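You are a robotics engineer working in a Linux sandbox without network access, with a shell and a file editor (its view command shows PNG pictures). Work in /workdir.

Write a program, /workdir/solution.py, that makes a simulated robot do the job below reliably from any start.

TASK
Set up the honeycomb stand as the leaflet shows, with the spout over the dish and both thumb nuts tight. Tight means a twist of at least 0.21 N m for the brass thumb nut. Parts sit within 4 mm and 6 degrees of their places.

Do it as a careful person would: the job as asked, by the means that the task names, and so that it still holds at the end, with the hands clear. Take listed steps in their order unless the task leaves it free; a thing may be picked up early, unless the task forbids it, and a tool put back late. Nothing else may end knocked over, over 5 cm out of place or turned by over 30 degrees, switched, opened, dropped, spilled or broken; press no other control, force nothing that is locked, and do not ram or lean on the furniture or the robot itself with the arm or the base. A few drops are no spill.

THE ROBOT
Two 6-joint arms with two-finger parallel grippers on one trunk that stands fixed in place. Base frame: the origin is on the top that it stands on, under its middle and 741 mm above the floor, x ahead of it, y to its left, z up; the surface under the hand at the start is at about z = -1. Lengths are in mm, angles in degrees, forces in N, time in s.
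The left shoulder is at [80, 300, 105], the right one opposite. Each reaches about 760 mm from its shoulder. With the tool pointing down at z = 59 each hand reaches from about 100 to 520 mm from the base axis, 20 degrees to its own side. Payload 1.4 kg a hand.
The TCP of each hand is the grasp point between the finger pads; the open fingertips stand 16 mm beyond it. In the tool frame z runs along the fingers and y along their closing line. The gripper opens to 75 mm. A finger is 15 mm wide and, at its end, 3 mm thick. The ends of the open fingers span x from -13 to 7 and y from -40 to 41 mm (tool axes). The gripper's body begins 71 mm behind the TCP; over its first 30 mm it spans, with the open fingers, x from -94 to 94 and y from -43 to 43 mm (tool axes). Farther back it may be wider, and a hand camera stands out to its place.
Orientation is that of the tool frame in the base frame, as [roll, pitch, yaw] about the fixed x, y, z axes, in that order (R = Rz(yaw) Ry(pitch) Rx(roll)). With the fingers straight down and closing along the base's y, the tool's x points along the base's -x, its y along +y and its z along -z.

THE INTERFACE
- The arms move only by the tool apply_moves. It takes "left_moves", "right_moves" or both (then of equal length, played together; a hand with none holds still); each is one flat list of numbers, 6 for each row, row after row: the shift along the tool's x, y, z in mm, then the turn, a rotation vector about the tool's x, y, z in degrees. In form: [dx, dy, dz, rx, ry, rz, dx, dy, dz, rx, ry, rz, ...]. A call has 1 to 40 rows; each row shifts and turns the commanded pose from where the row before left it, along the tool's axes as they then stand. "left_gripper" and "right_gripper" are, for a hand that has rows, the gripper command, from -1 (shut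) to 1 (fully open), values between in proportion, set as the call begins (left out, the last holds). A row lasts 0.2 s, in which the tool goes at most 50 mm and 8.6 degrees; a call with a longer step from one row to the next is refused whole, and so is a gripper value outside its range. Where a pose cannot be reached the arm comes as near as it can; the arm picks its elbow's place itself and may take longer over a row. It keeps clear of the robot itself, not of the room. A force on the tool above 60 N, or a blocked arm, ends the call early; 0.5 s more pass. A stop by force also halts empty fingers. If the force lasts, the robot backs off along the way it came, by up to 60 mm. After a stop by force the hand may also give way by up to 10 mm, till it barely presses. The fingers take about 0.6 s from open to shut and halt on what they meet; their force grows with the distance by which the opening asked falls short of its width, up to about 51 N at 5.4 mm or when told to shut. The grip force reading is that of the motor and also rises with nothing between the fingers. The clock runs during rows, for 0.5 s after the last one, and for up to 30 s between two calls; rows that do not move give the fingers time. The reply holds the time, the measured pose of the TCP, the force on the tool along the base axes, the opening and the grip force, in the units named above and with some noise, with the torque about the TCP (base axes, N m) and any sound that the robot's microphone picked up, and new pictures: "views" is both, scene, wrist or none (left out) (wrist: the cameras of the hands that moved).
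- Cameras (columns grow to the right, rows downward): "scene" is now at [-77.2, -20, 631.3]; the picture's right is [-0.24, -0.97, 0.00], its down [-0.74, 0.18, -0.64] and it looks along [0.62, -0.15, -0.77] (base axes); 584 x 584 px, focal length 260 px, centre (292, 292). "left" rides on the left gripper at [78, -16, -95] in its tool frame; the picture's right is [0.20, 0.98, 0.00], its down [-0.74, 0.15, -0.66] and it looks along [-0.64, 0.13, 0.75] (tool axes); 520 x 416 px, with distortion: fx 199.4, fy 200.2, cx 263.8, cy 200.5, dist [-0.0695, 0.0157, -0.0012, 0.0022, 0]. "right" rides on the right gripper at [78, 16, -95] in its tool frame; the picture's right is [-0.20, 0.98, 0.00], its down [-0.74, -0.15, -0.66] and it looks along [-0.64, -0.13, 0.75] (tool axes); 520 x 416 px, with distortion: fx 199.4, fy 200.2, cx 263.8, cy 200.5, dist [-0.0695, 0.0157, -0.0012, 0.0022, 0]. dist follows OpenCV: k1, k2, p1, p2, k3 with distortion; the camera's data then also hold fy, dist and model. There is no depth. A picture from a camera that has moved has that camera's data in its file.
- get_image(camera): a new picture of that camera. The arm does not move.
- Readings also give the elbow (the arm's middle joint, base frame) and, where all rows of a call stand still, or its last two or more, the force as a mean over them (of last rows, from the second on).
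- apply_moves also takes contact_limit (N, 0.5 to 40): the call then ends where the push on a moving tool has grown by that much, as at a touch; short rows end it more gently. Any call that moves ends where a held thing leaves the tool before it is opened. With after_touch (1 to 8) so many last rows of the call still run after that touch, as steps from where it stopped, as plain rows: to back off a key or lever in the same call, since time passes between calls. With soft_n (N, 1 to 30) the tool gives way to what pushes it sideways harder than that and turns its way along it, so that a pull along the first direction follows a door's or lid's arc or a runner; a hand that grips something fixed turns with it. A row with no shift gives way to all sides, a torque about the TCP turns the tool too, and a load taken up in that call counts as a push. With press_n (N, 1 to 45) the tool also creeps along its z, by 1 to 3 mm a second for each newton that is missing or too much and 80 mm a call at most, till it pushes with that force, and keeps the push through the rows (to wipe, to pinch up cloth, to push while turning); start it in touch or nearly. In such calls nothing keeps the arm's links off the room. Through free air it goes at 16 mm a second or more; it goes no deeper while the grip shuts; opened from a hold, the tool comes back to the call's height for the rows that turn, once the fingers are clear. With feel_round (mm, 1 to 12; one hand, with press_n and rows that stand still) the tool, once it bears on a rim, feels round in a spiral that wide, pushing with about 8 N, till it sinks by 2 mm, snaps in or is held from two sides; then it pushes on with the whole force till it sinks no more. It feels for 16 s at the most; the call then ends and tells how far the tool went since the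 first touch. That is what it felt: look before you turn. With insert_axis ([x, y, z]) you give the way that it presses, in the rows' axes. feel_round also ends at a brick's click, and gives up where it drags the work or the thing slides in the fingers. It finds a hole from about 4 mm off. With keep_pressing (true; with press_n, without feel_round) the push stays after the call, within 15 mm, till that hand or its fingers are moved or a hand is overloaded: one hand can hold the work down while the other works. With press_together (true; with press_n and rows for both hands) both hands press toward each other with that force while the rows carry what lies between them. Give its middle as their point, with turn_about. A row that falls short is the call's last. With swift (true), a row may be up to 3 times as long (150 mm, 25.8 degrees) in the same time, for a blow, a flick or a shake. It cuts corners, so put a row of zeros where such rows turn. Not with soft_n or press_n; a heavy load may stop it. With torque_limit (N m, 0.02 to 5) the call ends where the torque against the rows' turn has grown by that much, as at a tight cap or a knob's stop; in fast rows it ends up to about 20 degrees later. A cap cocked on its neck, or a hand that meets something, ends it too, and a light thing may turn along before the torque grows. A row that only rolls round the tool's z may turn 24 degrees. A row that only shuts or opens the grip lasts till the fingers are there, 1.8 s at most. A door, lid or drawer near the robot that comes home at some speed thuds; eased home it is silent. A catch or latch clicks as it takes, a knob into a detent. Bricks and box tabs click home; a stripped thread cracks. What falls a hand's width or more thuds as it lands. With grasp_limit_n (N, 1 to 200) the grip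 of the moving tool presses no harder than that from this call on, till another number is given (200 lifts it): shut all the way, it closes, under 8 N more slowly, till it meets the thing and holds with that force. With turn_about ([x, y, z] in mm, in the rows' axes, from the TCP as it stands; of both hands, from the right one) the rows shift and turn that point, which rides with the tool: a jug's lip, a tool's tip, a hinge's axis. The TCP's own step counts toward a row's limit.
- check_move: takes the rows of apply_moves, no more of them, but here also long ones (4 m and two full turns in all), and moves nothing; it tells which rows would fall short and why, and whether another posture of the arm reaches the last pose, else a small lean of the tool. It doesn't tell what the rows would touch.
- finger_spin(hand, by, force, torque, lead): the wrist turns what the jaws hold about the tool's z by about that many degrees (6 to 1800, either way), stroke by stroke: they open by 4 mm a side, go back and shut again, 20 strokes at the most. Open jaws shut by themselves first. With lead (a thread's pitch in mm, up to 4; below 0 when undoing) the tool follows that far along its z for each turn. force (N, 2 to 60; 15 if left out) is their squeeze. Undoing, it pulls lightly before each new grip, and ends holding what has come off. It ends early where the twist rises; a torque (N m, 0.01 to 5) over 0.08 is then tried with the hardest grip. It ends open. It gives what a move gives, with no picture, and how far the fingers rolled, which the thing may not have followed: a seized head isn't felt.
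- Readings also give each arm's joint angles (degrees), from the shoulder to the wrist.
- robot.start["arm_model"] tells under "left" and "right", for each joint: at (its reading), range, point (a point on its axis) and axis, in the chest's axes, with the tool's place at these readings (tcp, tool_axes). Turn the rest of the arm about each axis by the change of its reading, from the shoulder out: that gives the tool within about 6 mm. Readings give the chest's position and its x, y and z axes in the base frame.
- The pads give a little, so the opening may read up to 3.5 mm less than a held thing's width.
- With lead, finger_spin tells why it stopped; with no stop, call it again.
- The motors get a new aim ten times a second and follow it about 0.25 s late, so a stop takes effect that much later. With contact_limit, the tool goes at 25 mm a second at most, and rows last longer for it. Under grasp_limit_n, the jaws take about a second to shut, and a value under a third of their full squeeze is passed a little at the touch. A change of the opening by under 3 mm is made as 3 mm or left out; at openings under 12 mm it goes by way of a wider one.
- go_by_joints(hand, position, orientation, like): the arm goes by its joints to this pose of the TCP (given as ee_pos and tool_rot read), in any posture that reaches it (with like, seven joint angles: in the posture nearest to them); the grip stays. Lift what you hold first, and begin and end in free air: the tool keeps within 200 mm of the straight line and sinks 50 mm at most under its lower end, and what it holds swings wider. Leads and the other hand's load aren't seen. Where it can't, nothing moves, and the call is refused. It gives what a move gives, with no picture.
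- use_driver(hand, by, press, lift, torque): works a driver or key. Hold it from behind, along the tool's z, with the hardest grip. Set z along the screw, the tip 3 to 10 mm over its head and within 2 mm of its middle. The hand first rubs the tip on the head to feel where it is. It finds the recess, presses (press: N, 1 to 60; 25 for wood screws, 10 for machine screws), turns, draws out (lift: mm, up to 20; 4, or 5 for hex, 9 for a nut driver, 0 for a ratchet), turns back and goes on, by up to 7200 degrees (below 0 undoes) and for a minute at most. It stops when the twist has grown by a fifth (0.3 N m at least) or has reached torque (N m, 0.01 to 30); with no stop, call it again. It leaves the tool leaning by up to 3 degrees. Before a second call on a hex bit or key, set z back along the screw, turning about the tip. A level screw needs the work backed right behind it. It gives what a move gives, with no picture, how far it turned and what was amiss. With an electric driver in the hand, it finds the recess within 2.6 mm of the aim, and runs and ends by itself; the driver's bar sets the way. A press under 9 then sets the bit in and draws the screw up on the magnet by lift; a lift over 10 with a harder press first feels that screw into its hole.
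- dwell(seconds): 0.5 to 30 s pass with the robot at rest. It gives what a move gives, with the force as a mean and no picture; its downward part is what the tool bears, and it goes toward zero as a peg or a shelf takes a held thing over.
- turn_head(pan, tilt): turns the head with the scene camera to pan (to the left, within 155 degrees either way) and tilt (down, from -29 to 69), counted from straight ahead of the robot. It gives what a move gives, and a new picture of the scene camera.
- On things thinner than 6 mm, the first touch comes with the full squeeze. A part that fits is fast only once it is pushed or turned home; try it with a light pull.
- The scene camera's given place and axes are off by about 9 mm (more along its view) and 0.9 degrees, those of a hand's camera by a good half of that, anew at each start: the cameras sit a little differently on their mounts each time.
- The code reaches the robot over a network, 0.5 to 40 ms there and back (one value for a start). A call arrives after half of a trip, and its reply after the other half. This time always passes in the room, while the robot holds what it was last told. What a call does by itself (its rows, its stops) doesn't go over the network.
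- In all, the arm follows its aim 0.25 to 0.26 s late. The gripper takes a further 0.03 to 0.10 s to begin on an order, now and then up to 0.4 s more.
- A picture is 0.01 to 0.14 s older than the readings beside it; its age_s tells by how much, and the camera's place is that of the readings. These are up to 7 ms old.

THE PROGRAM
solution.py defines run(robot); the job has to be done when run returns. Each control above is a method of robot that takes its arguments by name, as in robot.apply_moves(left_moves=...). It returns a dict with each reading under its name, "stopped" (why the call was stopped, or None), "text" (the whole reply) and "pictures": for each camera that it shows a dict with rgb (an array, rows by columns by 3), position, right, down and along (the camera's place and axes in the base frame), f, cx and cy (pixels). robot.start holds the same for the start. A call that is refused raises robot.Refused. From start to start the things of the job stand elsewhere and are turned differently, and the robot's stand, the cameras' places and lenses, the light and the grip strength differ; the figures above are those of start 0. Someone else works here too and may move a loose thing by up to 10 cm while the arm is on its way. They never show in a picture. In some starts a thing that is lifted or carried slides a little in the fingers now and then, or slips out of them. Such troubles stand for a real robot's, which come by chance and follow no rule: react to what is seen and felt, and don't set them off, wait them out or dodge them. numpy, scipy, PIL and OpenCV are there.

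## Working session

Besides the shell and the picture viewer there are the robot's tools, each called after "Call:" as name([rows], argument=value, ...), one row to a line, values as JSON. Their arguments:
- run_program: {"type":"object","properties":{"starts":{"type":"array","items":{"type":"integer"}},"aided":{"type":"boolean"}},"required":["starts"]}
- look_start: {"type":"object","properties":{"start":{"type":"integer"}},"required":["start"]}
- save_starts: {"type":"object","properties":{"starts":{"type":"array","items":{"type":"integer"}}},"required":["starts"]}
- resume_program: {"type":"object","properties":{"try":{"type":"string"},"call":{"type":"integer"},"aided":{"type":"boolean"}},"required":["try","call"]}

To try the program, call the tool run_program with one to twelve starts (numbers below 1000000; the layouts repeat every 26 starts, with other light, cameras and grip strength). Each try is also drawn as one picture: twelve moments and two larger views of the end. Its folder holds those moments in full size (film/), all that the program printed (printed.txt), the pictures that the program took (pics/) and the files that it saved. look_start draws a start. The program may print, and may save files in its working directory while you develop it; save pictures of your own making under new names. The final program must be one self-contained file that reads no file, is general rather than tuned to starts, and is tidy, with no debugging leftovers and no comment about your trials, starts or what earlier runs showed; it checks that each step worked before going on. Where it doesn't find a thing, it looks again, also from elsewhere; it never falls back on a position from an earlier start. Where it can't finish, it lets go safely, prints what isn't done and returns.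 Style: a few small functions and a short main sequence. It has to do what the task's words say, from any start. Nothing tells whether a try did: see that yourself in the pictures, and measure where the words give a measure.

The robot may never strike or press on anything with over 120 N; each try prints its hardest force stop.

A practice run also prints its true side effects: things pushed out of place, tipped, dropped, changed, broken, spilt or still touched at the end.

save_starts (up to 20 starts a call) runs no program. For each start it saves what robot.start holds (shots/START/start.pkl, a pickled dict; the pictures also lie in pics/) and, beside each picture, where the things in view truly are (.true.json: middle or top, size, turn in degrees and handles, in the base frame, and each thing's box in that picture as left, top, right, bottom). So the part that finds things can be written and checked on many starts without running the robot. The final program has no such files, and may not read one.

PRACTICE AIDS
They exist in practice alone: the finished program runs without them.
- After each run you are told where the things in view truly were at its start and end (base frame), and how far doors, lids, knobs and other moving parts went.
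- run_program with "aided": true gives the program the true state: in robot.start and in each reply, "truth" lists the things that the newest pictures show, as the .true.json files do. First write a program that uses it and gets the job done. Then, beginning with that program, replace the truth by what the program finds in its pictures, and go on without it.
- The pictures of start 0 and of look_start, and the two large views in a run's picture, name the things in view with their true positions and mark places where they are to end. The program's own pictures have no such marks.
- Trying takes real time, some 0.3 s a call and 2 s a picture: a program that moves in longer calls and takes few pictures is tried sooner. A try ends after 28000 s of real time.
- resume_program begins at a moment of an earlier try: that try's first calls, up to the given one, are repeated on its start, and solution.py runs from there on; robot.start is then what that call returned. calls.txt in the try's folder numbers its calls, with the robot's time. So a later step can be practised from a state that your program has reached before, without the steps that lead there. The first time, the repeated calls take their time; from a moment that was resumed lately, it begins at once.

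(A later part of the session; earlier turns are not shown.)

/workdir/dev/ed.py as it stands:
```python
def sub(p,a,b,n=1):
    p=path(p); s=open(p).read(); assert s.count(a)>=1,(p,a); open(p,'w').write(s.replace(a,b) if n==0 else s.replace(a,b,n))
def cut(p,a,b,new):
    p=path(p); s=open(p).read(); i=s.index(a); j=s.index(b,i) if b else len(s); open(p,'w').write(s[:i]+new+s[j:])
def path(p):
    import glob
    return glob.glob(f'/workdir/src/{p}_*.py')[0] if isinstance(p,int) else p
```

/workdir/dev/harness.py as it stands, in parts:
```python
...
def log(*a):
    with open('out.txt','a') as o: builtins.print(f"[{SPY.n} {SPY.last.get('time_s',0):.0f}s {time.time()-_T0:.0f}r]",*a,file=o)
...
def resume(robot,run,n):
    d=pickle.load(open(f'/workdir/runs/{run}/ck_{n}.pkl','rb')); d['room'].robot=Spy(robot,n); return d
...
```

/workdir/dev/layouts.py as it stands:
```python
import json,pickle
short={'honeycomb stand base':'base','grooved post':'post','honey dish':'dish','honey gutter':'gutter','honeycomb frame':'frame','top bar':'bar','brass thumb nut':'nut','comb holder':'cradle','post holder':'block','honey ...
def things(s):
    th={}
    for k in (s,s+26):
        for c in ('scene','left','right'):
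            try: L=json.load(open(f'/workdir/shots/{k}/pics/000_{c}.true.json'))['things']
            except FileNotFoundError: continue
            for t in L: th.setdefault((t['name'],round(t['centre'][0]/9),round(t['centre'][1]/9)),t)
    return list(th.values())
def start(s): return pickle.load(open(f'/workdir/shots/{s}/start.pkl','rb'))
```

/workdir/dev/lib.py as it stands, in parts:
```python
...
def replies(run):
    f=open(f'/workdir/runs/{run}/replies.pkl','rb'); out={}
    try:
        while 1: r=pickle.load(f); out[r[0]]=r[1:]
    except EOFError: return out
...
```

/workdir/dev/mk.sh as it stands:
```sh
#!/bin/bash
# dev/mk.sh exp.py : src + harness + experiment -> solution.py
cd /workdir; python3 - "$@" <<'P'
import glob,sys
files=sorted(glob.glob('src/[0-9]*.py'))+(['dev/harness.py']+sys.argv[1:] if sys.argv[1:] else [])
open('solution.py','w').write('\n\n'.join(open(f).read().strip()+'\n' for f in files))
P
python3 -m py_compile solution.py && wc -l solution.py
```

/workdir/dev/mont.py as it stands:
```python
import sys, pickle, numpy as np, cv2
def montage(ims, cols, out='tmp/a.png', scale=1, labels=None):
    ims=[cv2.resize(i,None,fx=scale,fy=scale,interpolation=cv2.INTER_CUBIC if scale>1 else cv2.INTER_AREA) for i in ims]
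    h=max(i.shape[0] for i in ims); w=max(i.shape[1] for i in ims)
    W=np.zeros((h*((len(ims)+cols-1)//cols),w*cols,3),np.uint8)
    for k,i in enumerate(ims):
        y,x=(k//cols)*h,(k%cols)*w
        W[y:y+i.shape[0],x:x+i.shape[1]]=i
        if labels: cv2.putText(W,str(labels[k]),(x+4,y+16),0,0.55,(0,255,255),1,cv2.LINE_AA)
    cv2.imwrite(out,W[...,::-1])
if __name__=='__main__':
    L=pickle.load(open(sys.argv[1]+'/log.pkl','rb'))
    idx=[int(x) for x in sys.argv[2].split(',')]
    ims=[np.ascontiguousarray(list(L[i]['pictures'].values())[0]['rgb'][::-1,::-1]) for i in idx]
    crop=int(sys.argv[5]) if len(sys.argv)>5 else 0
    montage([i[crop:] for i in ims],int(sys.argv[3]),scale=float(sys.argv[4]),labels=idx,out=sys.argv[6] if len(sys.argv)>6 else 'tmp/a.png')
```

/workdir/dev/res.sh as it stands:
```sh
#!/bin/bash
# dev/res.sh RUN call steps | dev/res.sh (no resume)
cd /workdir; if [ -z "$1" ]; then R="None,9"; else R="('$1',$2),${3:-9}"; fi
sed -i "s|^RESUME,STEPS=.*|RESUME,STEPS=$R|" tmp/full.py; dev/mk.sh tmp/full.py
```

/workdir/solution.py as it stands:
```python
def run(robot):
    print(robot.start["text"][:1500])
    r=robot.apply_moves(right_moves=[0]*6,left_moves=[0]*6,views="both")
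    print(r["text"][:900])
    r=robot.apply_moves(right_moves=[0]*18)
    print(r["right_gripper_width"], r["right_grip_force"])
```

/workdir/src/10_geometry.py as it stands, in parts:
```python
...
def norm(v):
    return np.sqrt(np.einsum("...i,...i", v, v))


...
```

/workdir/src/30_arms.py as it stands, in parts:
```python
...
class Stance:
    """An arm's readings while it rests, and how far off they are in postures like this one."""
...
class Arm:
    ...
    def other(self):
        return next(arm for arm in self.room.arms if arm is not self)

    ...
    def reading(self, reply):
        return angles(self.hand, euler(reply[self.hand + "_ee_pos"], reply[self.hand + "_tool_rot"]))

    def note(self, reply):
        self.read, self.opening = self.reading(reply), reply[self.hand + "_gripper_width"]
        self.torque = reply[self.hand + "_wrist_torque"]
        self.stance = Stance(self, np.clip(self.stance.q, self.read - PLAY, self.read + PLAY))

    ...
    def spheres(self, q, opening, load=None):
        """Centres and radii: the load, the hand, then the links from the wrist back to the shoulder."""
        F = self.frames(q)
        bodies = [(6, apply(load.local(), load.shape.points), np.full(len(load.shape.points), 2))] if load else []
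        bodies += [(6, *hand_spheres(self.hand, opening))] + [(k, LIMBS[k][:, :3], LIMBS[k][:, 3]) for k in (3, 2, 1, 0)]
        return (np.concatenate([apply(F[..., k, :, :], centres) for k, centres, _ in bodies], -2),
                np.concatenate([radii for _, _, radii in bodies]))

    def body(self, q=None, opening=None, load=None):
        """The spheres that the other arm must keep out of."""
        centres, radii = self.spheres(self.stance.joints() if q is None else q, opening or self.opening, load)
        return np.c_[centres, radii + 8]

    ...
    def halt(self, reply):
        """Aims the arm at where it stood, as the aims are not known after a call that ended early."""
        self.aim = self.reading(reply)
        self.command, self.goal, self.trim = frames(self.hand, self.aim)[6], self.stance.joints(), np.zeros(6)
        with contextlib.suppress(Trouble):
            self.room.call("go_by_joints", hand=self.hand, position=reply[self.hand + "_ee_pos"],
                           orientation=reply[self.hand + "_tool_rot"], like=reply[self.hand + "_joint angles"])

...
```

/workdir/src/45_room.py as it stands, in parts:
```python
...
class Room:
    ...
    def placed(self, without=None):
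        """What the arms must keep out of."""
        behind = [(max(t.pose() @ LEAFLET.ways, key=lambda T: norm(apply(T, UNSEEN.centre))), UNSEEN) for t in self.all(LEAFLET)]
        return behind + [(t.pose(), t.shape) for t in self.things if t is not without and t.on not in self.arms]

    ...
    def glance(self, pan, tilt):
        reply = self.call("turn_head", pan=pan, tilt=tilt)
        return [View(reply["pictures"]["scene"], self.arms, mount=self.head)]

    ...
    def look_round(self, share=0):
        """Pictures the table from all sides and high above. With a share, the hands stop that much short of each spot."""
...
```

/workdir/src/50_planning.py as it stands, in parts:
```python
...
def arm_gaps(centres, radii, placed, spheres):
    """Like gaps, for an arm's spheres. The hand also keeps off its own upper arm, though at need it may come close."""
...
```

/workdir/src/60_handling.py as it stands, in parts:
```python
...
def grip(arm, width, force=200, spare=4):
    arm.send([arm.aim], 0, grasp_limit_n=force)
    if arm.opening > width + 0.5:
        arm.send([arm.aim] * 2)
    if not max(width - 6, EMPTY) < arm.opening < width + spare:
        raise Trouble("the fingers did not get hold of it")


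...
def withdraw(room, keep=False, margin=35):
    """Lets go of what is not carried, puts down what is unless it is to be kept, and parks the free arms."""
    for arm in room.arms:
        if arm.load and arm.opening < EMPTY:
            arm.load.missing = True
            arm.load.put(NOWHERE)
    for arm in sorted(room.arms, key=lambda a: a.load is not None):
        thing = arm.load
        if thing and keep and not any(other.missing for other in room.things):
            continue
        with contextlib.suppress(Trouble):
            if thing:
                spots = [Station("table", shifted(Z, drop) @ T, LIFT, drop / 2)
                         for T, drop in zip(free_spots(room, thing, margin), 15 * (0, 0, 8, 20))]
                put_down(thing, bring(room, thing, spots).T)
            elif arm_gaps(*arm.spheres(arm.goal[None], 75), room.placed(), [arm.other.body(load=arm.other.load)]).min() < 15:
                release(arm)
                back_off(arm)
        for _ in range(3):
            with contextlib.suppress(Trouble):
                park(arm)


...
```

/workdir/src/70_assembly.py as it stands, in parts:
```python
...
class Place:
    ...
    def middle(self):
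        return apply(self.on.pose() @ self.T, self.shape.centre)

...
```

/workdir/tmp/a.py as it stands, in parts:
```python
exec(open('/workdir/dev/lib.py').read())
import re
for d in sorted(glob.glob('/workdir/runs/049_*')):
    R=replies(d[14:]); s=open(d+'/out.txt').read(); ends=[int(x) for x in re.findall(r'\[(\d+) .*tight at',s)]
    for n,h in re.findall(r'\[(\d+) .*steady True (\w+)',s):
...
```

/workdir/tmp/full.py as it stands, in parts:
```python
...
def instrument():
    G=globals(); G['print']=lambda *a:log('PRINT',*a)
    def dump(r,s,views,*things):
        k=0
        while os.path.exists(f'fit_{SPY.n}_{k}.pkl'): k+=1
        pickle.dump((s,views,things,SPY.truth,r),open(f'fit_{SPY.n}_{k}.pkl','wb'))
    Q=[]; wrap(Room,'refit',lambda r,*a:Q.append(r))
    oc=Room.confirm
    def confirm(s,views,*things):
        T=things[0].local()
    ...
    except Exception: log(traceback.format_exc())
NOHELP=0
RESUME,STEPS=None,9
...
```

View /workdir/tmp/v.png

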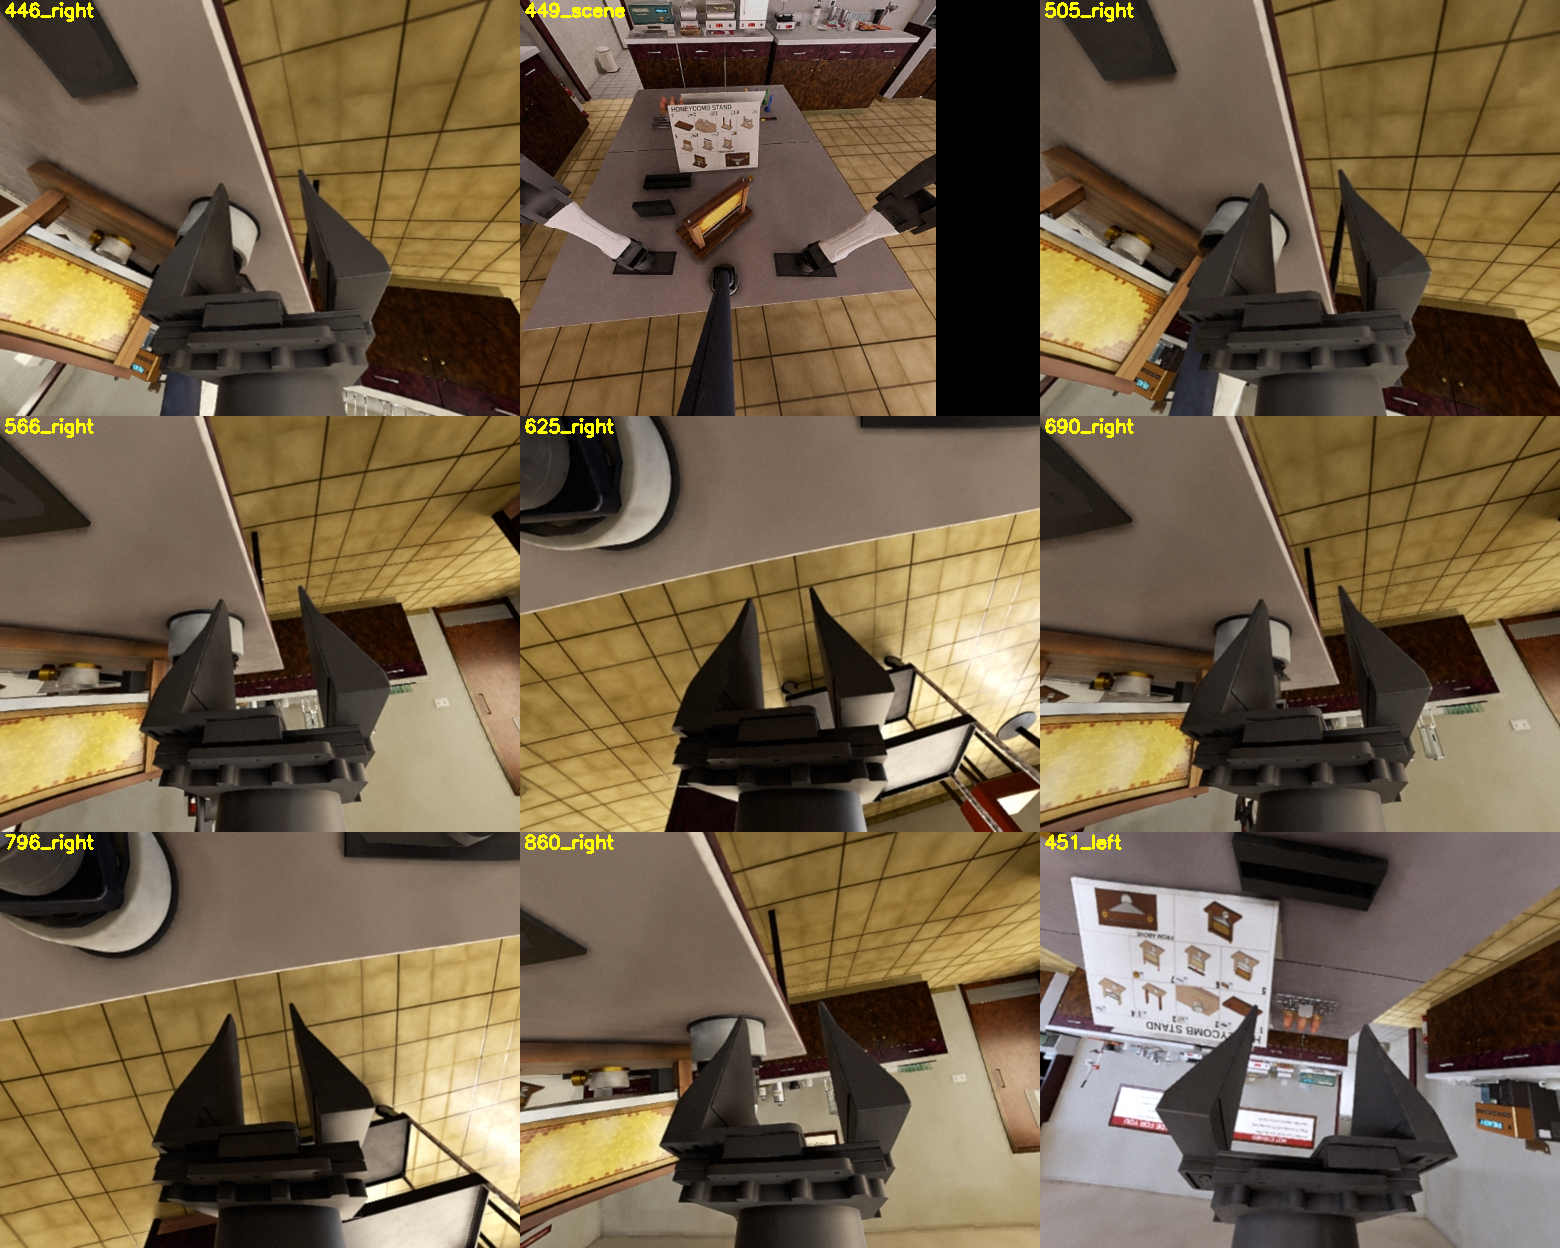

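```bash
cd /workdir && sed -n '1,/^def search/p' src/40_vision.py
```

```text
# ---------------------------------------------------------------- seeing

POLE = beads([(-5, 0, 30, 52), (-5, 0, 75, 48)], [(-10, 0, 115, 24), (-140, 0, 480, 24)], [(-110, 0, 590, 95)])
OPPONENT = np.float32([(0.33, 0.34, 0.33), (0.7, 0, -0.7), (0.35, -0.7, 0.35)])
SHADE = np.float32(1 / 64)  # the unit in which smoothed pictures are kept


class View:
    """A picture with the arms' stances at that moment."""

    def __init__(self, picture, arms, arm=None, mount=None):
        self.arm, self.mount = arm, arm.mount if arm else mount
        self.stances, self.openings = {a: a.stance for a in arms}, {a: a.opening for a in arms}
        self.rgb = np.ascontiguousarray(picture["rgb"], np.uint8)
        self.image = np.int16(cv2.GaussianBlur(np.float32(self.rgb) @ OPPONENT.T, (0, 0), 0.6) / SHADE)
        self.focal = np.array([picture["f"], picture.get("fy", picture["f"])])
        self.centre, self.dist = np.array([picture["cx"], picture["cy"]]) - 0.5, np.array(picture.get("dist", np.zeros(5)))
        self.given, self.slack = pose(picture["position"]), Unknown(0.5, 0.1)
        self.given[:3, :3] = Rotation.from_matrix(np.c_[picture["right"], picture["down"], picture["along"]]).as_matrix()

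    def chain(self):
        """The camera's pose, and how each unknown moves it."""
        if self.arm:
            tool, moves = self.arm.chain(self)
            C = tool @ MOUNT[self.arm.hand] @ self.mount.pose()
        else:
            C = self.given @ self.slack.pose() @ self.mount.pose()
            moves = {self.slack: screws(C)}
        return C, {**moves, self.mount: screws(C)}

    def project(self, points):
        """Pixels of points in the camera's frame, and which of them lie in the picture."""
        k1, k2, p1, p2 = map(float, self.dist[:4])
        depth = np.maximum(points[..., 2], 1)
        x, y = points[..., 0] / depth, points[..., 1] / depth
        r2 = np.minimum(x * x + y * y, 9)
        scale = 1 + r2 * (k1 + k2 * r2) + 2 * (p1 * y + p2 * x)
        u = (x * scale + p2 * r2) * float(self.focal[0]) + float(self.centre[0])
        v = (y * scale + p1 * r2) * float(self.focal[1]) + float(self.centre[1])
        inside = (depth > 20) & (r2 < 3.5) & (u > 3) & (v > 3) & (u < self.rgb.shape[1] - 4) & (v < self.rgb.shape[0] - 4)
        return np.stack([u, v], -1), inside

    def rays(self, pixels):
        flat = cv2.undistortPoints(((pixels - self.centre) / self.focal)[:, None], np.eye(3), self.dist)[:, 0]
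        return unit(np.c_[flat, np.ones(len(flat))])

    def blockers(self, things):
        """All that can hide something: solids and spheres."""
        spheres = [np.c_[a.spheres(s.joints(), self.openings[a])] for a, s in self.stances.items()]
        return [(t.chain(self)[0], t.shape) for t in things], np.vstack(spheres + [POLE])


def free_length(eye, rays, placed, spheres):
    """How far each ray from the eye gets."""
    to = spheres[:, :3] - eye
    along = np.float32(rays) @ np.float32(to.T)
    hit = along > np.sqrt(np.maximum(norm(to) ** 2 - spheres[:, 3] ** 2, 900))
    length = (along - np.float32(spheres[:, 3])).min(1, where=hit, initial=1e4)
    for T, shape in placed:
        to = apply(T, shape.centre) - eye
        near = (rays @ to) ** 2 > to @ to - shape.radius ** 2
        if near.any():
            A = inv(T @ shape.solids)
            way = A[:, :3, :3] @ rays[near].T + 1e-9
            middle, half = -apply(A, eye[None]).transpose(0, 2, 1) / way, np.abs((shape.halves[..., None] - 0.3) / way)
            enter, leave = (middle - half).max(1), (middle + half).min(1)
            length[near] = np.minimum(length[near], np.where((leave > enter) & (enter > 0), enter, 1e4).min(0))
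    return length


def outline(view, C, T, shape, blockers):
    """A part's visible edge samples, some pixels apart: points, pixels and the edges' directions in the picture."""
    points, steps = apply(T, shape.edges[:, :3]), shape.edges[:, 3:6] @ T[:3, :3].T
    points += shape.edges[:, 6:] * unit(np.cross(steps, points - C[:3, 3]))
    (pixels, ahead), (inside, _) = view.project(apply(inv(C), np.array([points, points + steps])))
    keep = np.flatnonzero(np.diff(np.cumsum(norm(ahead - pixels) * inside) // 3.5, prepend=0))
    keep = keep[np.unique(pixels[keep] // 2.5 @ (1, 1000), return_index=True)[1]]
    sight = points[keep] - C[:3, 3]
    keep = keep[free_length(C[:3, 3], unit(sight), *blockers) > norm(sight) - 0.5]
    return points[keep], pixels[keep], unit(ahead - pixels)[keep]


def crossings(view, pixels, along, reach):
    """Offsets and strengths of the six clearest edges that run beside each sample."""
    across = along[:, ::-1] * (1, -1)
    offsets = np.arange(-reach - 2, reach + 2.1, 0.5)
    rows = [cv2.remap(view.image, np.float32((pixels + side * along)[:, None] + across[:, None] * offsets[:, None]),
                      None, cv2.INTER_CUBIC, borderMode=cv2.BORDER_REPLICATE) * SHADE for side in (-1.5, 0, 1.5)]
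    mean = sum(rows) / 3
    slope, skew = norm(mean[:, 2:] - mean[:, :-2]), norm(rows[2] - rows[0])[:, 2:-2] / 3
    a, b, c = slope[:, :-2], slope[:, 1:-1], slope[:, 2:]
    clutter = cv2.blur(slope, (21, 1))[:, 1:-1]
    strength = ((b > a) & (b >= c)) * b ** 2 / (b ** 2 + (1.2 + 0.8 * clutter) ** 2 + (3 * skew) ** 2)
    place = offsets[2:-2] + np.clip(0.25 * (c - a) / np.maximum(2 * b - a - c, 1e-6), -0.5, 0.5)
    best = np.argsort(-strength, 1)[:, :6]
    return np.take_along_axis(place, best, 1), np.take_along_axis(strength, best, 1) ** 2


def columns(free, moves, against):
    """How the free unknowns, in units of their spread, move one body against another."""
    zero = np.zeros((6, 6))
    return np.hstack([(moves.get(u, zero) - against.get(u, zero)) * u.spread for u in free])


def edge_terms(views, things, scenery, free, loose):
    """For all visible samples: pixels per unknown, the edges found beside them, and whose samples they are."""
    terms = [(np.zeros((0, 6 * len(free))), np.zeros((0, 6)), np.zeros((0, 6)), np.zeros(0, int))]
    for view in views:
        (C, camera_moves), blockers = view.chain(), view.blockers({*scenery, *things})
        for k, thing in enumerate(things):
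            T, moves = thing.chain(view)
            points, pixels, along = outline(view, C, T, thing.shape, blockers)
            if len(points):
                nudged = view.project(apply(inv(C), points[:, None] + 0.1 * np.eye(3)))[0]
                push = 10 * np.einsum("nij,nj->ni", nudged - pixels[:, None], along[:, ::-1] * (1, -1))
                J = np.c_[push, np.cross(points, push)] @ columns(free, moves, camera_moves)
                reach = int(np.clip(2 * loose * norm(J).max(), 3, 24))
                terms.append((J, *crossings(view, pixels, along, reach), np.full(len(J), k)))
    return [np.concatenate(t) for t in zip(*terms)]


def align(J, offsets, strengths, H, g, starts):
    """Draws the samples onto the edges from many starts at once. Gives the best step and how well each sample fits."""
    steps = RNG.normal(size=(starts, len(g))) * np.linspace(0, 1.4, starts)[:, None] ** 0.5
    for blur in (3, 3, 2, 2, 1.4, 1.4, 1, 1, 0.7, 0.6, 0.6)[0 if starts > 1 else 5:]:
        miss = offsets - (steps @ J.T)[..., None]
        pull = strengths * np.exp(-0.5 * (miss / blur) ** 2)
        fit = pull.sum(-1)
        score = np.log(fit + 0.15).sum(1) + steps @ g - 0.5 * (steps @ H * steps).sum(1)
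        order = np.argsort(-score)[:1 + len(steps) * (blur > 0.6) * 3 // 4]
        share = 0.6 / (fit[order] + 0.15) / blur ** 2
        ahead = (share * (pull * offsets).sum(-1)[order]) @ J + g
        steps = np.linalg.solve(J.T * (share * fit[order])[:, None] @ J + H, ahead[..., None])[..., 0]
    return steps[0], np.minimum(fit[order[0]], 1)


def advance(free, step):
    for unknown, part in zip(free, step.reshape(-1, 6)):
        unknown.value = unknown.value + part * unknown.spread


def restore(free, values):
    for unknown, value in zip(free, values):
        unknown.value = value


def prior(free):
    return np.eye(6 * len(free)), -np.concatenate([(u.value - u.mean) / u.spread for u in free])


def slacks(views):
    return list(dict.fromkeys(u for v in views for u in [s.slack for s in v.stances.values()] + [v.slack] * (not v.arm)))


def fit(views, things, scenery, also=(), known=prior, rounds=(1, 0.3, 0)):
    """Corrects the things' poses, and other unknowns too. Gives for each thing its fit (1 is usual) and its sample count."""
    free = [t.error for t in things] + list(also)
    for loose in rounds:
        J, offsets, strengths, owner = edge_terms(views, things, scenery, free, loose)
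        step, fits = align(J, offsets, strengths, *known(free), 1 + int(40 * loose ** 2))
        advance(free, step)
    counts = np.bincount(owner, minlength=len(things))
    return np.bincount(owner, fits, len(things)) / (counts + 3) / [CLARITY.get(t.shape, 0.42) for t in things], counts


def grain(image):
    """The directions of a picture's edges, as complex numbers of twice their angle from the vertical."""
    slope = (cv2.Sobel(image, cv2.CV_32F, 0, 1) + 1j * cv2.Sobel(image, cv2.CV_32F, 1, 0)) * (SHADE / 8)
    doubled = -np.einsum("ijk,ijk->ij", slope, slope)
    return doubled / (np.abs(doubled) + 35)


def agreement(view, thing, scenery, errors):
    """For many errors of a thing's pose, roughly how well its edges run along those of the picture."""
    C, T = view.chain()[0], thing.chain(view)[0]
    points, _, along = (samples[::2] for samples in outline(view, C, T, thing.shape, view.blockers(scenery)))
    moves = inv(C) @ T @ inv(thing.local()) @ thing.pivot @ pose(errors[:, :3], errors[:, 3:]) @ thing.offset @ inv(T)
    lines, scores = gaussian_filter(grain(view.image), 2) - 0.7 * gaussian_filter(grain(view.image), 6), []
    for part in np.array_split(np.float32(moves), 15):
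        pixels, inside = view.project(apply(part, np.float32(points)))
        u, v = np.int16(pixels * inside[..., None] + 0.5).transpose(2, 0, 1)
        scores.append((lines[v, u] * inside) @ np.complex64(along @ (-1j, 1)) ** 2)
    return np.concatenate(scores).real


def hop(views, thing, scenery, others=()):
    """Fits a thing from the likeliest starts farther off too. The fewer edges show, the better a far match must be.
    A long thing may well have slid lengthwise through the fingers."""
    error, matches, caution = thing.error, [], 0
    slide = np.r_[thing.local()[:3, :3] @ thing.shape.lengthwise * (1, 0, 1), 0, 0, 0] * isinstance(thing.on, Arm)
    errors = error.mean + (error.spread >= 2) * RNG.normal(0, error.spread * RNG.uniform(1, 5, (18000, 6)))
    errors[::3] += np.outer(RNG.normal(0, 35, 6000), slide)
    scores = sum(agreement(view, thing, scenery, errors) for view in views)
    start, before = error.mean, [u.value for u in others]
    for _ in range(16):
        restore([error, *others], [error.mean, *before])
        (quality,), (count,) = fit(views, [thing], scenery, others)
        caution = caution or 1.6 / np.sqrt(count + 1)
        far = norm((error.value - start) @ (np.eye(6) - np.outer(slide, slide) * (1 - 1 / len(views))) / error.spread)
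        matches.append((quality * count ** 0.25 / (1 + far ** 2 / 4) ** caution, error.mean, error.value))
        error.mean = errors[scores.argmax()]
        scores[norm((errors - error.mean) / error.spread) < 1.2] = -np.inf
    error.mean, value = best_of(matches)
    restore([error, *others], [value, *before])


def landmarks(views):
    """Pairs of views with their rays to the same spots in the room."""
    sift, found, pairs = cv2.SIFT_create(900, contrastThreshold=0.02, enable_precise_upscale=True), [], []
    for view in views:
        spots, looks = sift.detectAndCompute(cv2.cvtColor(view.rgb, cv2.COLOR_RGB2GRAY), None)
        if len(spots) > 10:
            rays, C = view.rays(np.array([s.pt for s in spots])), view.chain()[0]
            room = free_length(C[:3, 3], rays @ C[:3, :3].T, [], view.blockers([])[1] + (0, 0, 0, 5)) > 2000
            found.append((view, rays[room], unit(np.sqrt(looks[room]))))
    for (v, a, first), (w, b, second) in itertools.combinations(found, 2):
        if min(len(a), len(b)) > 10:
            apart = 1 - first @ second.T
            mate, two = apart.argmin(1), np.partition(apart, 1, axis=1)
            good = (two[:, 0] < 0.55 * two[:, 1]) & (apart.argmin(0)[mate] == np.arange(len(a)))
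            if good.sum() > 7:
                pairs.append((v, w, a[good], b[mate[good]]))
    return pairs


def landmark_terms(pairs, free, tolerance):
    """Normal equations that make the rays of each landmark meet."""
    H, g = prior(free)
    chains = {view: view.chain() for view in {view for pair in pairs for view in pair[:2]}}
    for v, w, a, b in pairs:
        (A, first), (B, second) = chains[v], chains[w]
        a, b, t = a @ A[:3, :3].T, b @ B[:3, :3].T, (B - A)[:3, 3]
        scale = 200 / (np.hypot(norm(np.cross(t, a)), norm(np.cross(t, b))) + 1)
        normal = np.cross(a, b)
        miss, push = scale * (normal @ t), normal - np.outer(normal @ unit(t), unit(t))
        J = scale[:, None] * np.c_[push, np.cross(B[:3, 3], push) + np.cross(b, np.cross(t, a))]
        weighted, S = 2 * J.T * (tolerance / (tolerance ** 2 + miss ** 2)) ** 2, columns(free, second, first)
        H, g = H + S.T @ (weighted @ J) @ S, g - S.T @ (weighted @ miss)
    return H, g


CELL = 4
PERCH = shifted(Z, 28)  # a thing that was dropped may lie on the base or on a holder
GRID = np.stack(np.meshgrid(np.arange(-80, 944, CELL), np.arange(-864, 864, CELL), [0], indexing="ij"), -1)[:, :, 0]


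def overheads(views, scenery):
    """Gives a function: for a height, the tints and edge directions that the views agree on over the table."""
    prepared = []
    for view in views:
        C, (rows, cols) = view.chain()[0], view.rgb.shape[:2]
        rays = view.rays(np.mgrid[0:rows:4, 0:cols:4][::-1].reshape(2, -1).T + 1.5) @ C[:3, :3].T
        length = free_length(C[:3, 3], rays, *view.blockers(scenery))
        ground = C[:3, 3] + rays * C[2, 3] / np.maximum(-rays[:, 2:], 1e-3)
        bare = (length > 2000) & (np.abs(ground[:, 0] - 300) < 260) & (np.abs(ground[:, 1]) < 560)
        if bare.sum() > 50:
            rgb = (view.rgb + 8.0) / (np.median(view.rgb[::4, ::4].reshape(-1, 3)[bare], 0) + 8)
            warm, light = np.clip(2 * np.log(rgb[..., 0] / rgb[..., 2]) - 0.25, 0, 1), np.log(rgb.mean(2))
            tints = np.dstack([warm, np.clip(2.5 * light - 0.3, 0, 1) * (1 - warm), np.clip(-1.6 * light - 0.3, 0, 1) * (1 - warm)])
            depth = cv2.resize(cv2.erode(np.float32(length).reshape(view.rgb[::4, ::4].shape[:2]), None), (cols, rows),
                               interpolation=cv2.INTER_NEAREST)
            prepared.append((view, np.float32(inv(C)), cv2.convertScaleAbs(np.dstack([255 * tints, depth / 6]))))

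    @functools.cache
    def overhead(z):
        tints, lines, count = 0, 0, 1.0
        for view, A, layers in prepared:
            points = apply(A, np.float32(GRID + z * Z))
            pixels, inside = view.project(points)
            layers, image = (cv2.remap(m, pixels, None, cv2.INTER_LINEAR, borderMode=cv2.BORDER_REPLICATE) for m in (layers, view.image))
            seen = np.float32(inside & (layers[..., 3] > norm(points) / 6))
            tints, lines, count = tints + layers[..., :3] * seen[..., None], lines + seen * grain(image), count + seen
        return tints / count[..., None] / 255, lines / count
    return overhead


def candidates(shape, rest, overhead, count):
    """The likeliest poses of a shape that lies on the table in the given way, with their scores."""
    def stamp(points, values, blur):
        template = np.zeros(GRID.shape[:2], np.complex64)
        np.add.at(template, tuple(np.rint(points[:, :2] / CELL).astype(int).T), values)
        return np.conj(fft.fft2(template)) * blur

    blur = np.float32(np.exp(-16 * (fft.fftfreq(len(GRID))[:, None] ** 2 + fft.fftfreq(GRID.shape[1]) ** 2)))
    bottom, *_, top = sorted(apply(rest, shape.corners[0])[:, 2])
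    points, steps = apply(rest, shape.edges[:, :3]), unit(shape.edges[:, 3:6]) @ rest[:3, :3].T
    rim = (np.abs(points[:, 2] - top) < 7) & (np.abs(steps[:, 2]) < 0.5)
    layers = [(fft.fft2(overhead(round(top))[1]), points[rim], (steps[rim, 0] + 1j * steps[rim, 1]) ** 2 / rim.sum(), 2)]
    flat = np.mgrid[-230:231:3, -130:131:3, 0:1].reshape(3, -1).T
    levels = np.arange(top, bottom + 10.5, -55)
    for z in levels:
        gap = box_gaps(flat + (z - 2) * Z, rest @ shape.solids, shape.halves)
        core, halo = gap < 1, (gap > 5) & (gap < 14)
        values = 0.6 * (core / core.sum() - 0.7 * halo / halo.sum()) / len(levels)
        layers.append((fft.fft2(overhead(round(z))[0] @ shape.tint), flat[core | halo], values[core | halo], 0))
    yaws = np.arange(0, max(shape.period, 1) if abs(rest[2, 2]) > 0.9 else 360, min(800 / norm(points[:, :2]).max(), 24))
    scores = np.array([fft.ifft2(sum(spectrum * stamp(apply(turned(Z, yaw), at), values * np.exp(1j * spin * np.radians(yaw)), blur)
                                     for spectrum, at, values, spin in layers)).real.astype(np.float16) for yaw in yaws])
    for _ in range(count):
        k, i, j = np.unravel_index(scores.argmax(), scores.shape)
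        yield scores[k, i, j], pose(GRID[i, j], yaws[k] * Z) @ rest
        scores[np.cos(np.radians(yaws - yaws[k])) > 0.7, max(i - 6, 0):i + 7, max(j - 6, 0):j + 7] = -1


def overlaps(thing, others):
    core = apply(thing.pose(), 0.7 * thing.shape.edges[::5, :3] + 0.3 * thing.shape.centre)
    return any(box_gaps(core, o.pose() @ o.shape.solids, o.shape.halves).min() == 0 for o in others)


def lying(thing, mm, degrees):
    """Lets a fit shift the thing on its support and turn it about the vertical."""
    return thing.doubt(mm, mm, 0.05, 0.02, 0.02, degrees)


def askew(views, thing, scenery, quality):
    """Lets a thing lean, as it may after a fall, if it then fits clearly better. Gives how well it fits."""
    trial = Thing(thing.shape, thing.pose()).doubt(5, min(600 / thing.shape.radius, 15))
    scenery = [other for other in scenery if other is not thing]
    hop(views, trial, scenery)
    leaning = fit(views, [trial], scenery, rounds=[0])[0][0]
    if leaning < max(1.4 * quality, 0.75):
        return quality
    thing.put(trial.pose())
    return leaning


def search(thing, views, scenery):
```

```bash
cd /workdir && cat dev/harness.py | head -60; python - <<'E'
exec(open('dev/lib.py').read())
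import glob
W=[]
for d in sorted(glob.glob('runs/049_*')):
    R=replies(d[5:]); w=[]
    for n,r in R.items():
        a=r[1]
        if 'grasp_limit_n' in a:
            h='left' if 'left_moves' in a else 'right'
            if r[2][h+'_ee_pos'][2]>195 and 24<r[2][h+'_gripper_width']<37 and n>400: w.append((a['grasp_limit_n'],r[2][h+'_gripper_width'], R[n+1][2][h+'_gripper_width']))
    w=np.array(w)
    print(d[-3:],[ (f,len(w[w[:,0]==f]),np.percentile(w[w[:,0]==f][:,1],[0,50,100]),np.percentile(w[w[:,0]==f][:,2],[0,50,100])) for f in (20,200)])
E
```

```text
# dev only: logging, checkpoints
import os,sys,pickle,types,time,traceback,builtins
np.set_printoptions(precision=2,suppress=True,linewidth=220)
_T0=time.time(); _m=types.ModuleType('sol'); sys.modules['sol']=_m
for _n,_c in list(globals().items()):
    if isinstance(_c,type) and _n in ('Room','Arm','Stance','Thing','Unknown','View','Shape','Station','Place'): _c.__module__='sol'; setattr(_m,_n,_c)
def _shape(n): return [s for s in globals().values() if isinstance(s,Shape) and s.name==n][0]
_shape.__module__='sol'; _m._shape=_shape
Shape.__reduce__=lambda s:(_shape,(s.name,))
Room.__getstate__=lambda s:{k:v for k,v in s.__dict__.items() if k!='robot'}
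def _vget(s):
    if not hasattr(s,'png'): s.png=cv2.imencode('.png',s.rgb,[cv2.IMWRITE_PNG_COMPRESSION,1])[1]
    return {k:v for k,v in s.__dict__.items() if k not in('image','rgb')}
def _vset(s,d):
    s.__dict__.update(d); s.rgb=cv2.imdecode(s.png,1); s.image=np.int16(cv2.GaussianBlur(np.float32(s.rgb)@OPPONENT.T,(0,0),0.6)/SHADE)
View.__getstate__,View.__setstate__=_vget,_vset
Unknown.mean=0
class Spy:
    def __init__(s,robot,n=0): s.r,s.n,s.start,s.Refused,s.last,s.truth=robot,n,robot.start,robot.Refused,robot.start,[]; globals()['SPY']=s
    def __getattr__(s,name):
        def f(**kw):
            r=getattr(s.r,name)(**kw); s.n+=1; s.last=r
            if 'truth' in r: s.truth=r['truth']
            with open('replies.pkl','ab') as o: pickle.dump((s.n,name,kw,{k:v for k,v in r.items() if k!='pictures'}),o)
            if r['stopped']: log('STOP',r['stopped'][:200])
            for l in r['text'].split('\n')[bool(r['stopped']):]:
                if not l.startswith(('time_s','left_','right_','chest','head pan','left joints allow','right joints allow','stops so far')): log('TEXT',l[:220])
            return r
        return f
def log(*a):
    with open('out.txt','a') as o: builtins.print(f"[{SPY.n} {SPY.last.get('time_s',0):.0f}s {time.time()-_T0:.0f}r]",*a,file=o)
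def save(room,tag='',**extra):
    pickle.dump(dict(room=room,**extra),open(f'ck_{SPY.n}.pkl','wb')); log('checkpoint',tag)
def resume(robot,run,n):
    d=pickle.load(open(f'/workdir/runs/{run}/ck_{n}.pkl','rb')); d['room'].robot=Spy(robot,n); return d
def spy_fits():
    old=Room.refit
    def refit(s,views,*things,**kw):
        k=0
        while os.path.exists(f'fit_{SPY.n}_{k}.pkl'): k+=1
        with open(f'fit_{SPY.n}_{k}.pkl','wb') as o:
            r=old(s,views,*things,**kw); pickle.dump((s,views,things,SPY.truth,r),o)
        return r
    Room.refit=refit
def truth(*names):
    b=[t for t in SPY.truth if 'stand base' in t['name']]
    B=inv(pose(b[0]['centre'][:2]+[b[0]['foot_top_z'][0]],b[0]['yaw']*Z)) if b else np.eye(4)
    return [(t['name'][-6:],apply(B,t['centre']).round(1).tolist(),round(t['foot_top_z'][0]+B[2,3]),(t['yaw']-(b[0]['yaw'] if b else 0)+180)%360-180,t['tilt']) for t in SPY.truth if any(t['name'].endswith(n) for n in names)]
313 [(20, 14, array([25.5, 26.8, 27.3]), array([25.5, 26.8, 27.3])), (200, 11, array([25.2, 26.5, 26.8]), array([25.2, 26.5, 26.8]))]Traceback (most recent call last):
  File "<stdin>", line 12, in <module>
IndexError: too many indices for array: array is 1-dimensional, but 2 were indexed
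```

```bash
cd /workdir && cat > tmp/gw.py <<'E'
exec(open('dev/lib.py').read())
for d in sorted(glob.glob('runs/%s_*'%sys.argv[1])):
    R=replies(d[5:]); w=[]
    for n,r in R.items():
        a=r[1]
        if 'grasp_limit_n' in a and n+1 in R:
            h='left' if 'left_moves' in a else 'right'
            if r[2][h+'_ee_pos'][2]>195 and 22<r[2][h+'_gripper_width']<37 and n>400: w.append((a['grasp_limit_n'],r[2][h+'_gripper_width'], R[n+1][2][h+'_gripper_width']))
    w=np.array(w)
    if len(w): print(d[-3:],*[(f,np.percentile(w[w[:,0]==f][:,2],[0,50,100]).tolist()) for f in (20,200) if (w[:,0]==f).any()],[l.split('stroke')[1].strip() for l in open(d+'/out.txt') if ' stroke' in l])
E
python tmp/gw.py 049
python - <<'E'
exec(open('/workdir/dev/ed.py').read())
sub(60,"elif arm_gaps(*arm.spheres(arm.goal[None], 75), room.placed(), [arm.other.body(load=arm.other.load)]).min() < 15:",
 "elif arm_gaps(*arm.spheres(np.array([arm.goal] * 2), np.array([arm.opening, 75])), room.placed(),\n                          [arm.other.body(load=arm.other.load)]).min() < 15:")
E
cat >> tmp/full.py <<'E'
E
python - <<'E'
s=open('/workdir/tmp/full.py').read()
s=s.replace("G=globals(); G['print']=lambda *a:log('PRINT',*a)","""G=globals(); N=[]
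    def pr(*a):
        log('PRINT',*a); N.append(a[0].split(':')[0])
        if N.count(N[-1])>MAXM+2*('nut' in N[-1]): raise KeyError('enough')
    G['print']=pr""").replace("NOHELP=0","NOHELP=0; MAXM=2")
open('/workdir/tmp/full.py','w').write(s)
E
dev/res.sh
```

```text
313 (20, [25.5, 26.8, 27.3]) (200, [25.2, 26.5, 26.8]) ['right 45 125.0', 'right 45 125.0']
315 (20, [25.4, 26.6, 27.2]) (200, [25.3, 26.299999999999997, 26.7]) ['right 45 125.0', 'right 45 117.5']
316 (20, [25.6, 26.9, 27.5]) (200, [25.3, 25.9, 26.9]) ['right 75 120.0', 'left 40 125.0']
317 (20, [25.6, 26.9, 27.1]) (200, [25.0, 26.1, 26.8]) ['right 45 125.0', 'left 75 120.0']
318 (20, [25.4, 26.9, 27.4]) (200, [25.7, 26.6, 26.9]) ['left 45 125.0', 'left 45 125.0']
319 (20, [25.3, 26.6, 27.1]) (200, [24.8, 26.2, 26.6]) ['right 45 125.0', 'left 50 125.0']
320 (20, [25.5, 26.65, 27.2]) (200, [25.2, 26.1, 27.0]) ['right 40 125.0', 'left 45 125.0']
321 (20, [25.4, 26.7, 27.3]) (200, [25.0, 26.0, 27.1]) ['right 55 125.0', 'left 50 125.0']
322 (20, [25.3, 26.6, 27.2]) (200, [25.0, 26.2, 26.9]) ['right 50 125.0', 'left 35 125.0']
323 (20, [25.3, 26.9, 27.4]) (200, [25.3, 26.9, 27.0]) ['right 35 125.0', 'left 35 125.0']
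324 (20, [25.5, 27.0, 27.3]) (200, [25.5, 26.4, 27.0]) ['left 40 125.0', 'right 45 110.0']
1945 solution.py
```

Call:
run_program(starts=[328,329], aided=true)

```text
start 328: the program ran to its end; ended at 1921 s after 787 calls; force stops 0; side effects: none; picture: runs/052_start328/film.png
truly, at the start (base frame, mm): honeycomb stand base middle [395.0, 205.0, 17.0], turned -78.0 degrees; grooved post middle [558.0, 480.0, 104.0], turned -162.0 degrees; grooved post middle [234.0, 187.0, 104.0], turned 89.0 degrees; honey dish middle [273.0, -111.0, 17.0], turned 87.0 degrees; honey gutter middle [485.0, -233.0, 11.0], turned -112.0 degrees; honeycomb frame middle [459.0, 510.0, 56.0], turned -90.0 degrees; top bar middle [357.0, -119.0, 6.0], turned -96.0 degrees; brass thumb nut middle [131.0, 52.0, 8.0], turned -69.0 degrees; brass thumb nut middle [244.0, -11.0, 8.0], turned -55.0 degrees; post holder middle [307.0, 495.0, 14.0], turned -92.0 degrees; comb holder middle [459.0, 510.0, 11.0], turned -90.0 degrees; honeycomb stand leaflet middle [632.0, 189.0, 132.0], turned -93.0 degrees
truly, at the end (base frame, mm): honeycomb stand base middle [395.0, 205.0, 17.0], turned -78.0 degrees; grooved post middle [401.0, 318.0, 113.0], turned -79.0 degrees; grooved post middle [446.0, 104.0, 113.0], turned 102.0 degrees; honey dish middle [354.0, 196.0, 44.0], turned -23.0 degrees; honey gutter middle [403.0, 207.0, 85.0], turned -78.0 degrees; honeycomb frame middle [423.0, 211.0, 146.0], turned 102.0 degrees; top bar middle [423.0, 211.0, 204.0], turned -78.0 degrees; brass thumb nut middle [400.0, 322.0, 219.0], turned -49.0 degrees; brass thumb nut middle [447.0, 100.0, 218.0], turned -100.0 degrees; post holder middle [307.0, 495.0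, 14.0], turned -92.0 degrees; comb holder middle [459.0, 510.0, 11.0], turned -90.0 degrees

start 329: the program ran to its end; ended at 1828 s after 779 calls; force stops 0; side effects: none; picture: runs/052_start329/film.png
truly, at the start (base frame, mm): honeycomb stand base middle [227.0, 42.0, 14.0], turned 134.0 degrees; grooved post middle [433.0, 29.0, 102.0], turned 119.0 degrees; grooved post middle [346.0, 354.0, 102.0], turned -2.0 degrees; honey dish middle [242.0, -186.0, 15.0], turned 14.0 degrees; honey gutter middle [531.0, -333.0, 8.0], turned -85.0 degrees; honeycomb frame middle [458.0, 295.0, 53.0], turned -85.0 degrees; top bar middle [347.0, -314.0, 3.0], turned -91.0 degrees; brass thumb nut middle [487.0, -57.0, 5.0], turned -97.0 degrees; brass thumb nut middle [488.0, -123.0, 5.0], turned 127.0 degrees; comb holder middle [458.0, 295.0, 8.0], turned -85.0 degrees; post holder middle [275.0, 306.0, 37.0], turned -84.0 degrees; honeycomb stand leaflet middle [648.0, 51.0, 130.0], turned -83.0 degrees
truly, at the end (base frame, mm): honeycomb stand base middle [227.0, 42.0, 14.0], turned 134.0 degrees; grooved post middle [129.0, 100.0, 111.0], turned -46.0 degrees; grooved post middle [283.0, -57.0, 111.0], turned 134.0 degrees; honey dish middle [257.0, 71.0, 42.0], turned 71.0 degrees; honey gutter middle [221.0, 37.0, 83.0], turned 135.0 degrees; honeycomb frame middle [206.0, 21.0, 144.0], turned -46.0 degrees; top bar middle [207.0, 21.0, 202.0], turned 135.0 degrees; brass thumb nut middle [127.0, 102.0, 216.0], turned -144.0 degrees; brass thumb nut middle [286.0, -60.0, 216.0], turned 180.0 degrees; post holder middle [275.0, 306.0, 37.0], turned -84.0 degrees
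```

```bash
cd /workdir && grep -n -B2 -A4 go_by runs/050_start329/calls.txt | head -12; grep checkpoint runs/052_start329/out.txt; grep -E "stroke|CINCH|PRINT" runs/052_start32*/out.txt | cut -c1-120
```

```text
336-336 898.5 s apply_moves
337-337 904.1 s apply_moves
338:338 904.9 s go_by_joints
339:339 905.6 s go_by_joints
340-340 906.5 s apply_moves
341-341 914.4 s apply_moves
342-342 915.7 s turn_head
343-343 919.9 s apply_moves
[55 163s 168r] checkpoint dish
[95 281s 278r] checkpoint post
[142 395s 387r] checkpoint post
[182 501s 482r] checkpoint gutter
[248 644s 605r] checkpoint comb frame
[285 724s 682r] checkpoint top bar
[350 894s 805r] checkpoint top bar
[403 1032s 951r] checkpoint thumb nut
[594 1426s 1534r] checkpoint thumb nut
runs/052_start328/out.txt:[167 491s 478r] PRINT post: no free path
runs/052_start328/out.txt:[272 759s 719r] PRINT comb frame: no free path
runs/052_start328/out.txt:[295 824s 793r] PRINT comb frame: no free path
runs/052_start328/out.txt:[432 1182s 1163r]  stroke right 75 122.5
runs/052_start328/out.txt:[587 1498s 1656r] PRINT thumb nut: tight at 0.48 N m
runs/052_start328/out.txt:[587 1498s 1656r] CINCH 27 1.00
runs/052_start328/out.txt:[622 1582s 1739r]  stroke left 50 125.0
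runs/052_start328/out.txt:[777 1896s 2240r] PRINT thumb nut: tight at 0.43 N m
runs/052_start328/out.txt:[777 1896s 2240r] CINCH 26 1.00
runs/052_start329/out.txt:[297 749s 699r] PRINT top bar: stopped in row 1 (right hand): the held thing left the tool; th
runs/052_start329/out.txt:[441 1110s 1044r]  stroke right 45 115.0
runs/052_start329/out.txt:[590 1420s 1527r] PRINT thumb nut: tight at 0.44 N m
runs/052_start329/out.txt:[590 1420s 1527r] CINCH 18 1.00
runs/052_start329/out.txt:[622 1504s 1614r]  stroke right 55 125.0
runs/052_start329/out.txt:[772 1807s 2103r] PRINT thumb nut: tight at 0.41 N m
runs/052_start329/out.txt:[772 1807s 2103r] CINCH 22 1.00
```

```bash
cd /workdir && cat > tmp/r329.py <<'E'
def run(robot):
    instrument()
    try:
        d=resume(robot,'052_start329',403); room=d['room']; globals()['LEFT']=left=d['left']
        for arm in room.arms:
            arm.stance=Stance(arm,arm.reading(robot.start)); arm.note(robot.start); arm.halt(robot.start)
        room.glance(0,50)
        nuts=[t['centre'] for t in SPY.truth if 'nut' in t['name']]; log(nuts)
        lost=max(room.all(NUT),key=lambda n:min(norm(n.middle()-np.array(c)) for c in nuts+[(0,0,0)])); log(lost.middle())
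        lost.put(NOWHERE); lost.missing=True; room.busy=room.arms[1]
        views=[]
        for share in (0,.35,.7):
            views+=room.look_round(share); pickle.dump((room,views,([[lost]],)),open(f'survey_{SPY.n}.pkl','wb'))
        log([t for t in SPY.truth if 'nut' in t['name']])
    except Exception: log(traceback.format_exc())
E
dev/mk.sh tmp/full.py tmp/r329.py
```

```text
1962 solution.py
```

Call:
resume_program(try="050_start329", call=341, aided=true)

```text
start 329: the program ran to its end; ended at 1272 s after 148 calls; force stops 0; side effects: none; picture: runs/053_start329/film.png
truly, at the start (base frame, mm): honeycomb stand base middle [227.0, 42.0, 14.0], turned 134.0 degrees; grooved post middle [433.0, 29.0, 102.0], turned 119.0 degrees; grooved post middle [346.0, 354.0, 102.0], turned -2.0 degrees; honey dish middle [242.0, -186.0, 15.0], turned 14.0 degrees; honey gutter middle [531.0, -333.0, 8.0], turned -85.0 degrees; honeycomb frame middle [458.0, 295.0, 53.0], turned -85.0 degrees; top bar middle [347.0, -314.0, 3.0], turned -91.0 degrees; brass thumb nut middle [487.0, -57.0, 5.0], turned -97.0 degrees; brass thumb nut middle [488.0, -123.0, 5.0], turned 127.0 degrees; comb holder middle [458.0, 295.0, 8.0], turned -85.0 degrees; post holder middle [275.0, 306.0, 37.0], turned -84.0 degrees; honeycomb stand leaflet middle [648.0, 51.0, 130.0], turned -83.0 degrees
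truly, at the end (base frame, mm): honeycomb stand base middle [227.0, 42.0, 14.0], turned 134.0 degrees; grooved post middle [129.0, 100.0, 111.0], turned -46.0 degrees; grooved post middle [283.0, -57.0, 111.0], turned 134.0 degrees; honey gutter middle [222.0, 35.0, 83.0], turned 134.0 degrees; honeycomb frame middle [206.0, 21.0, 144.0], turned -46.0 degrees; top bar middle [205.0, 22.0, 202.0], turned -46.0 degrees; brass thumb nut middle [488.0, -123.0, 5.0], turned 127.0 degrees; post holder middle [275.0, 306.0, 37.0], turned -84.0 degrees; comb holder middle [458.0, 295.0, 8.0], turned -85.0 degrees
```

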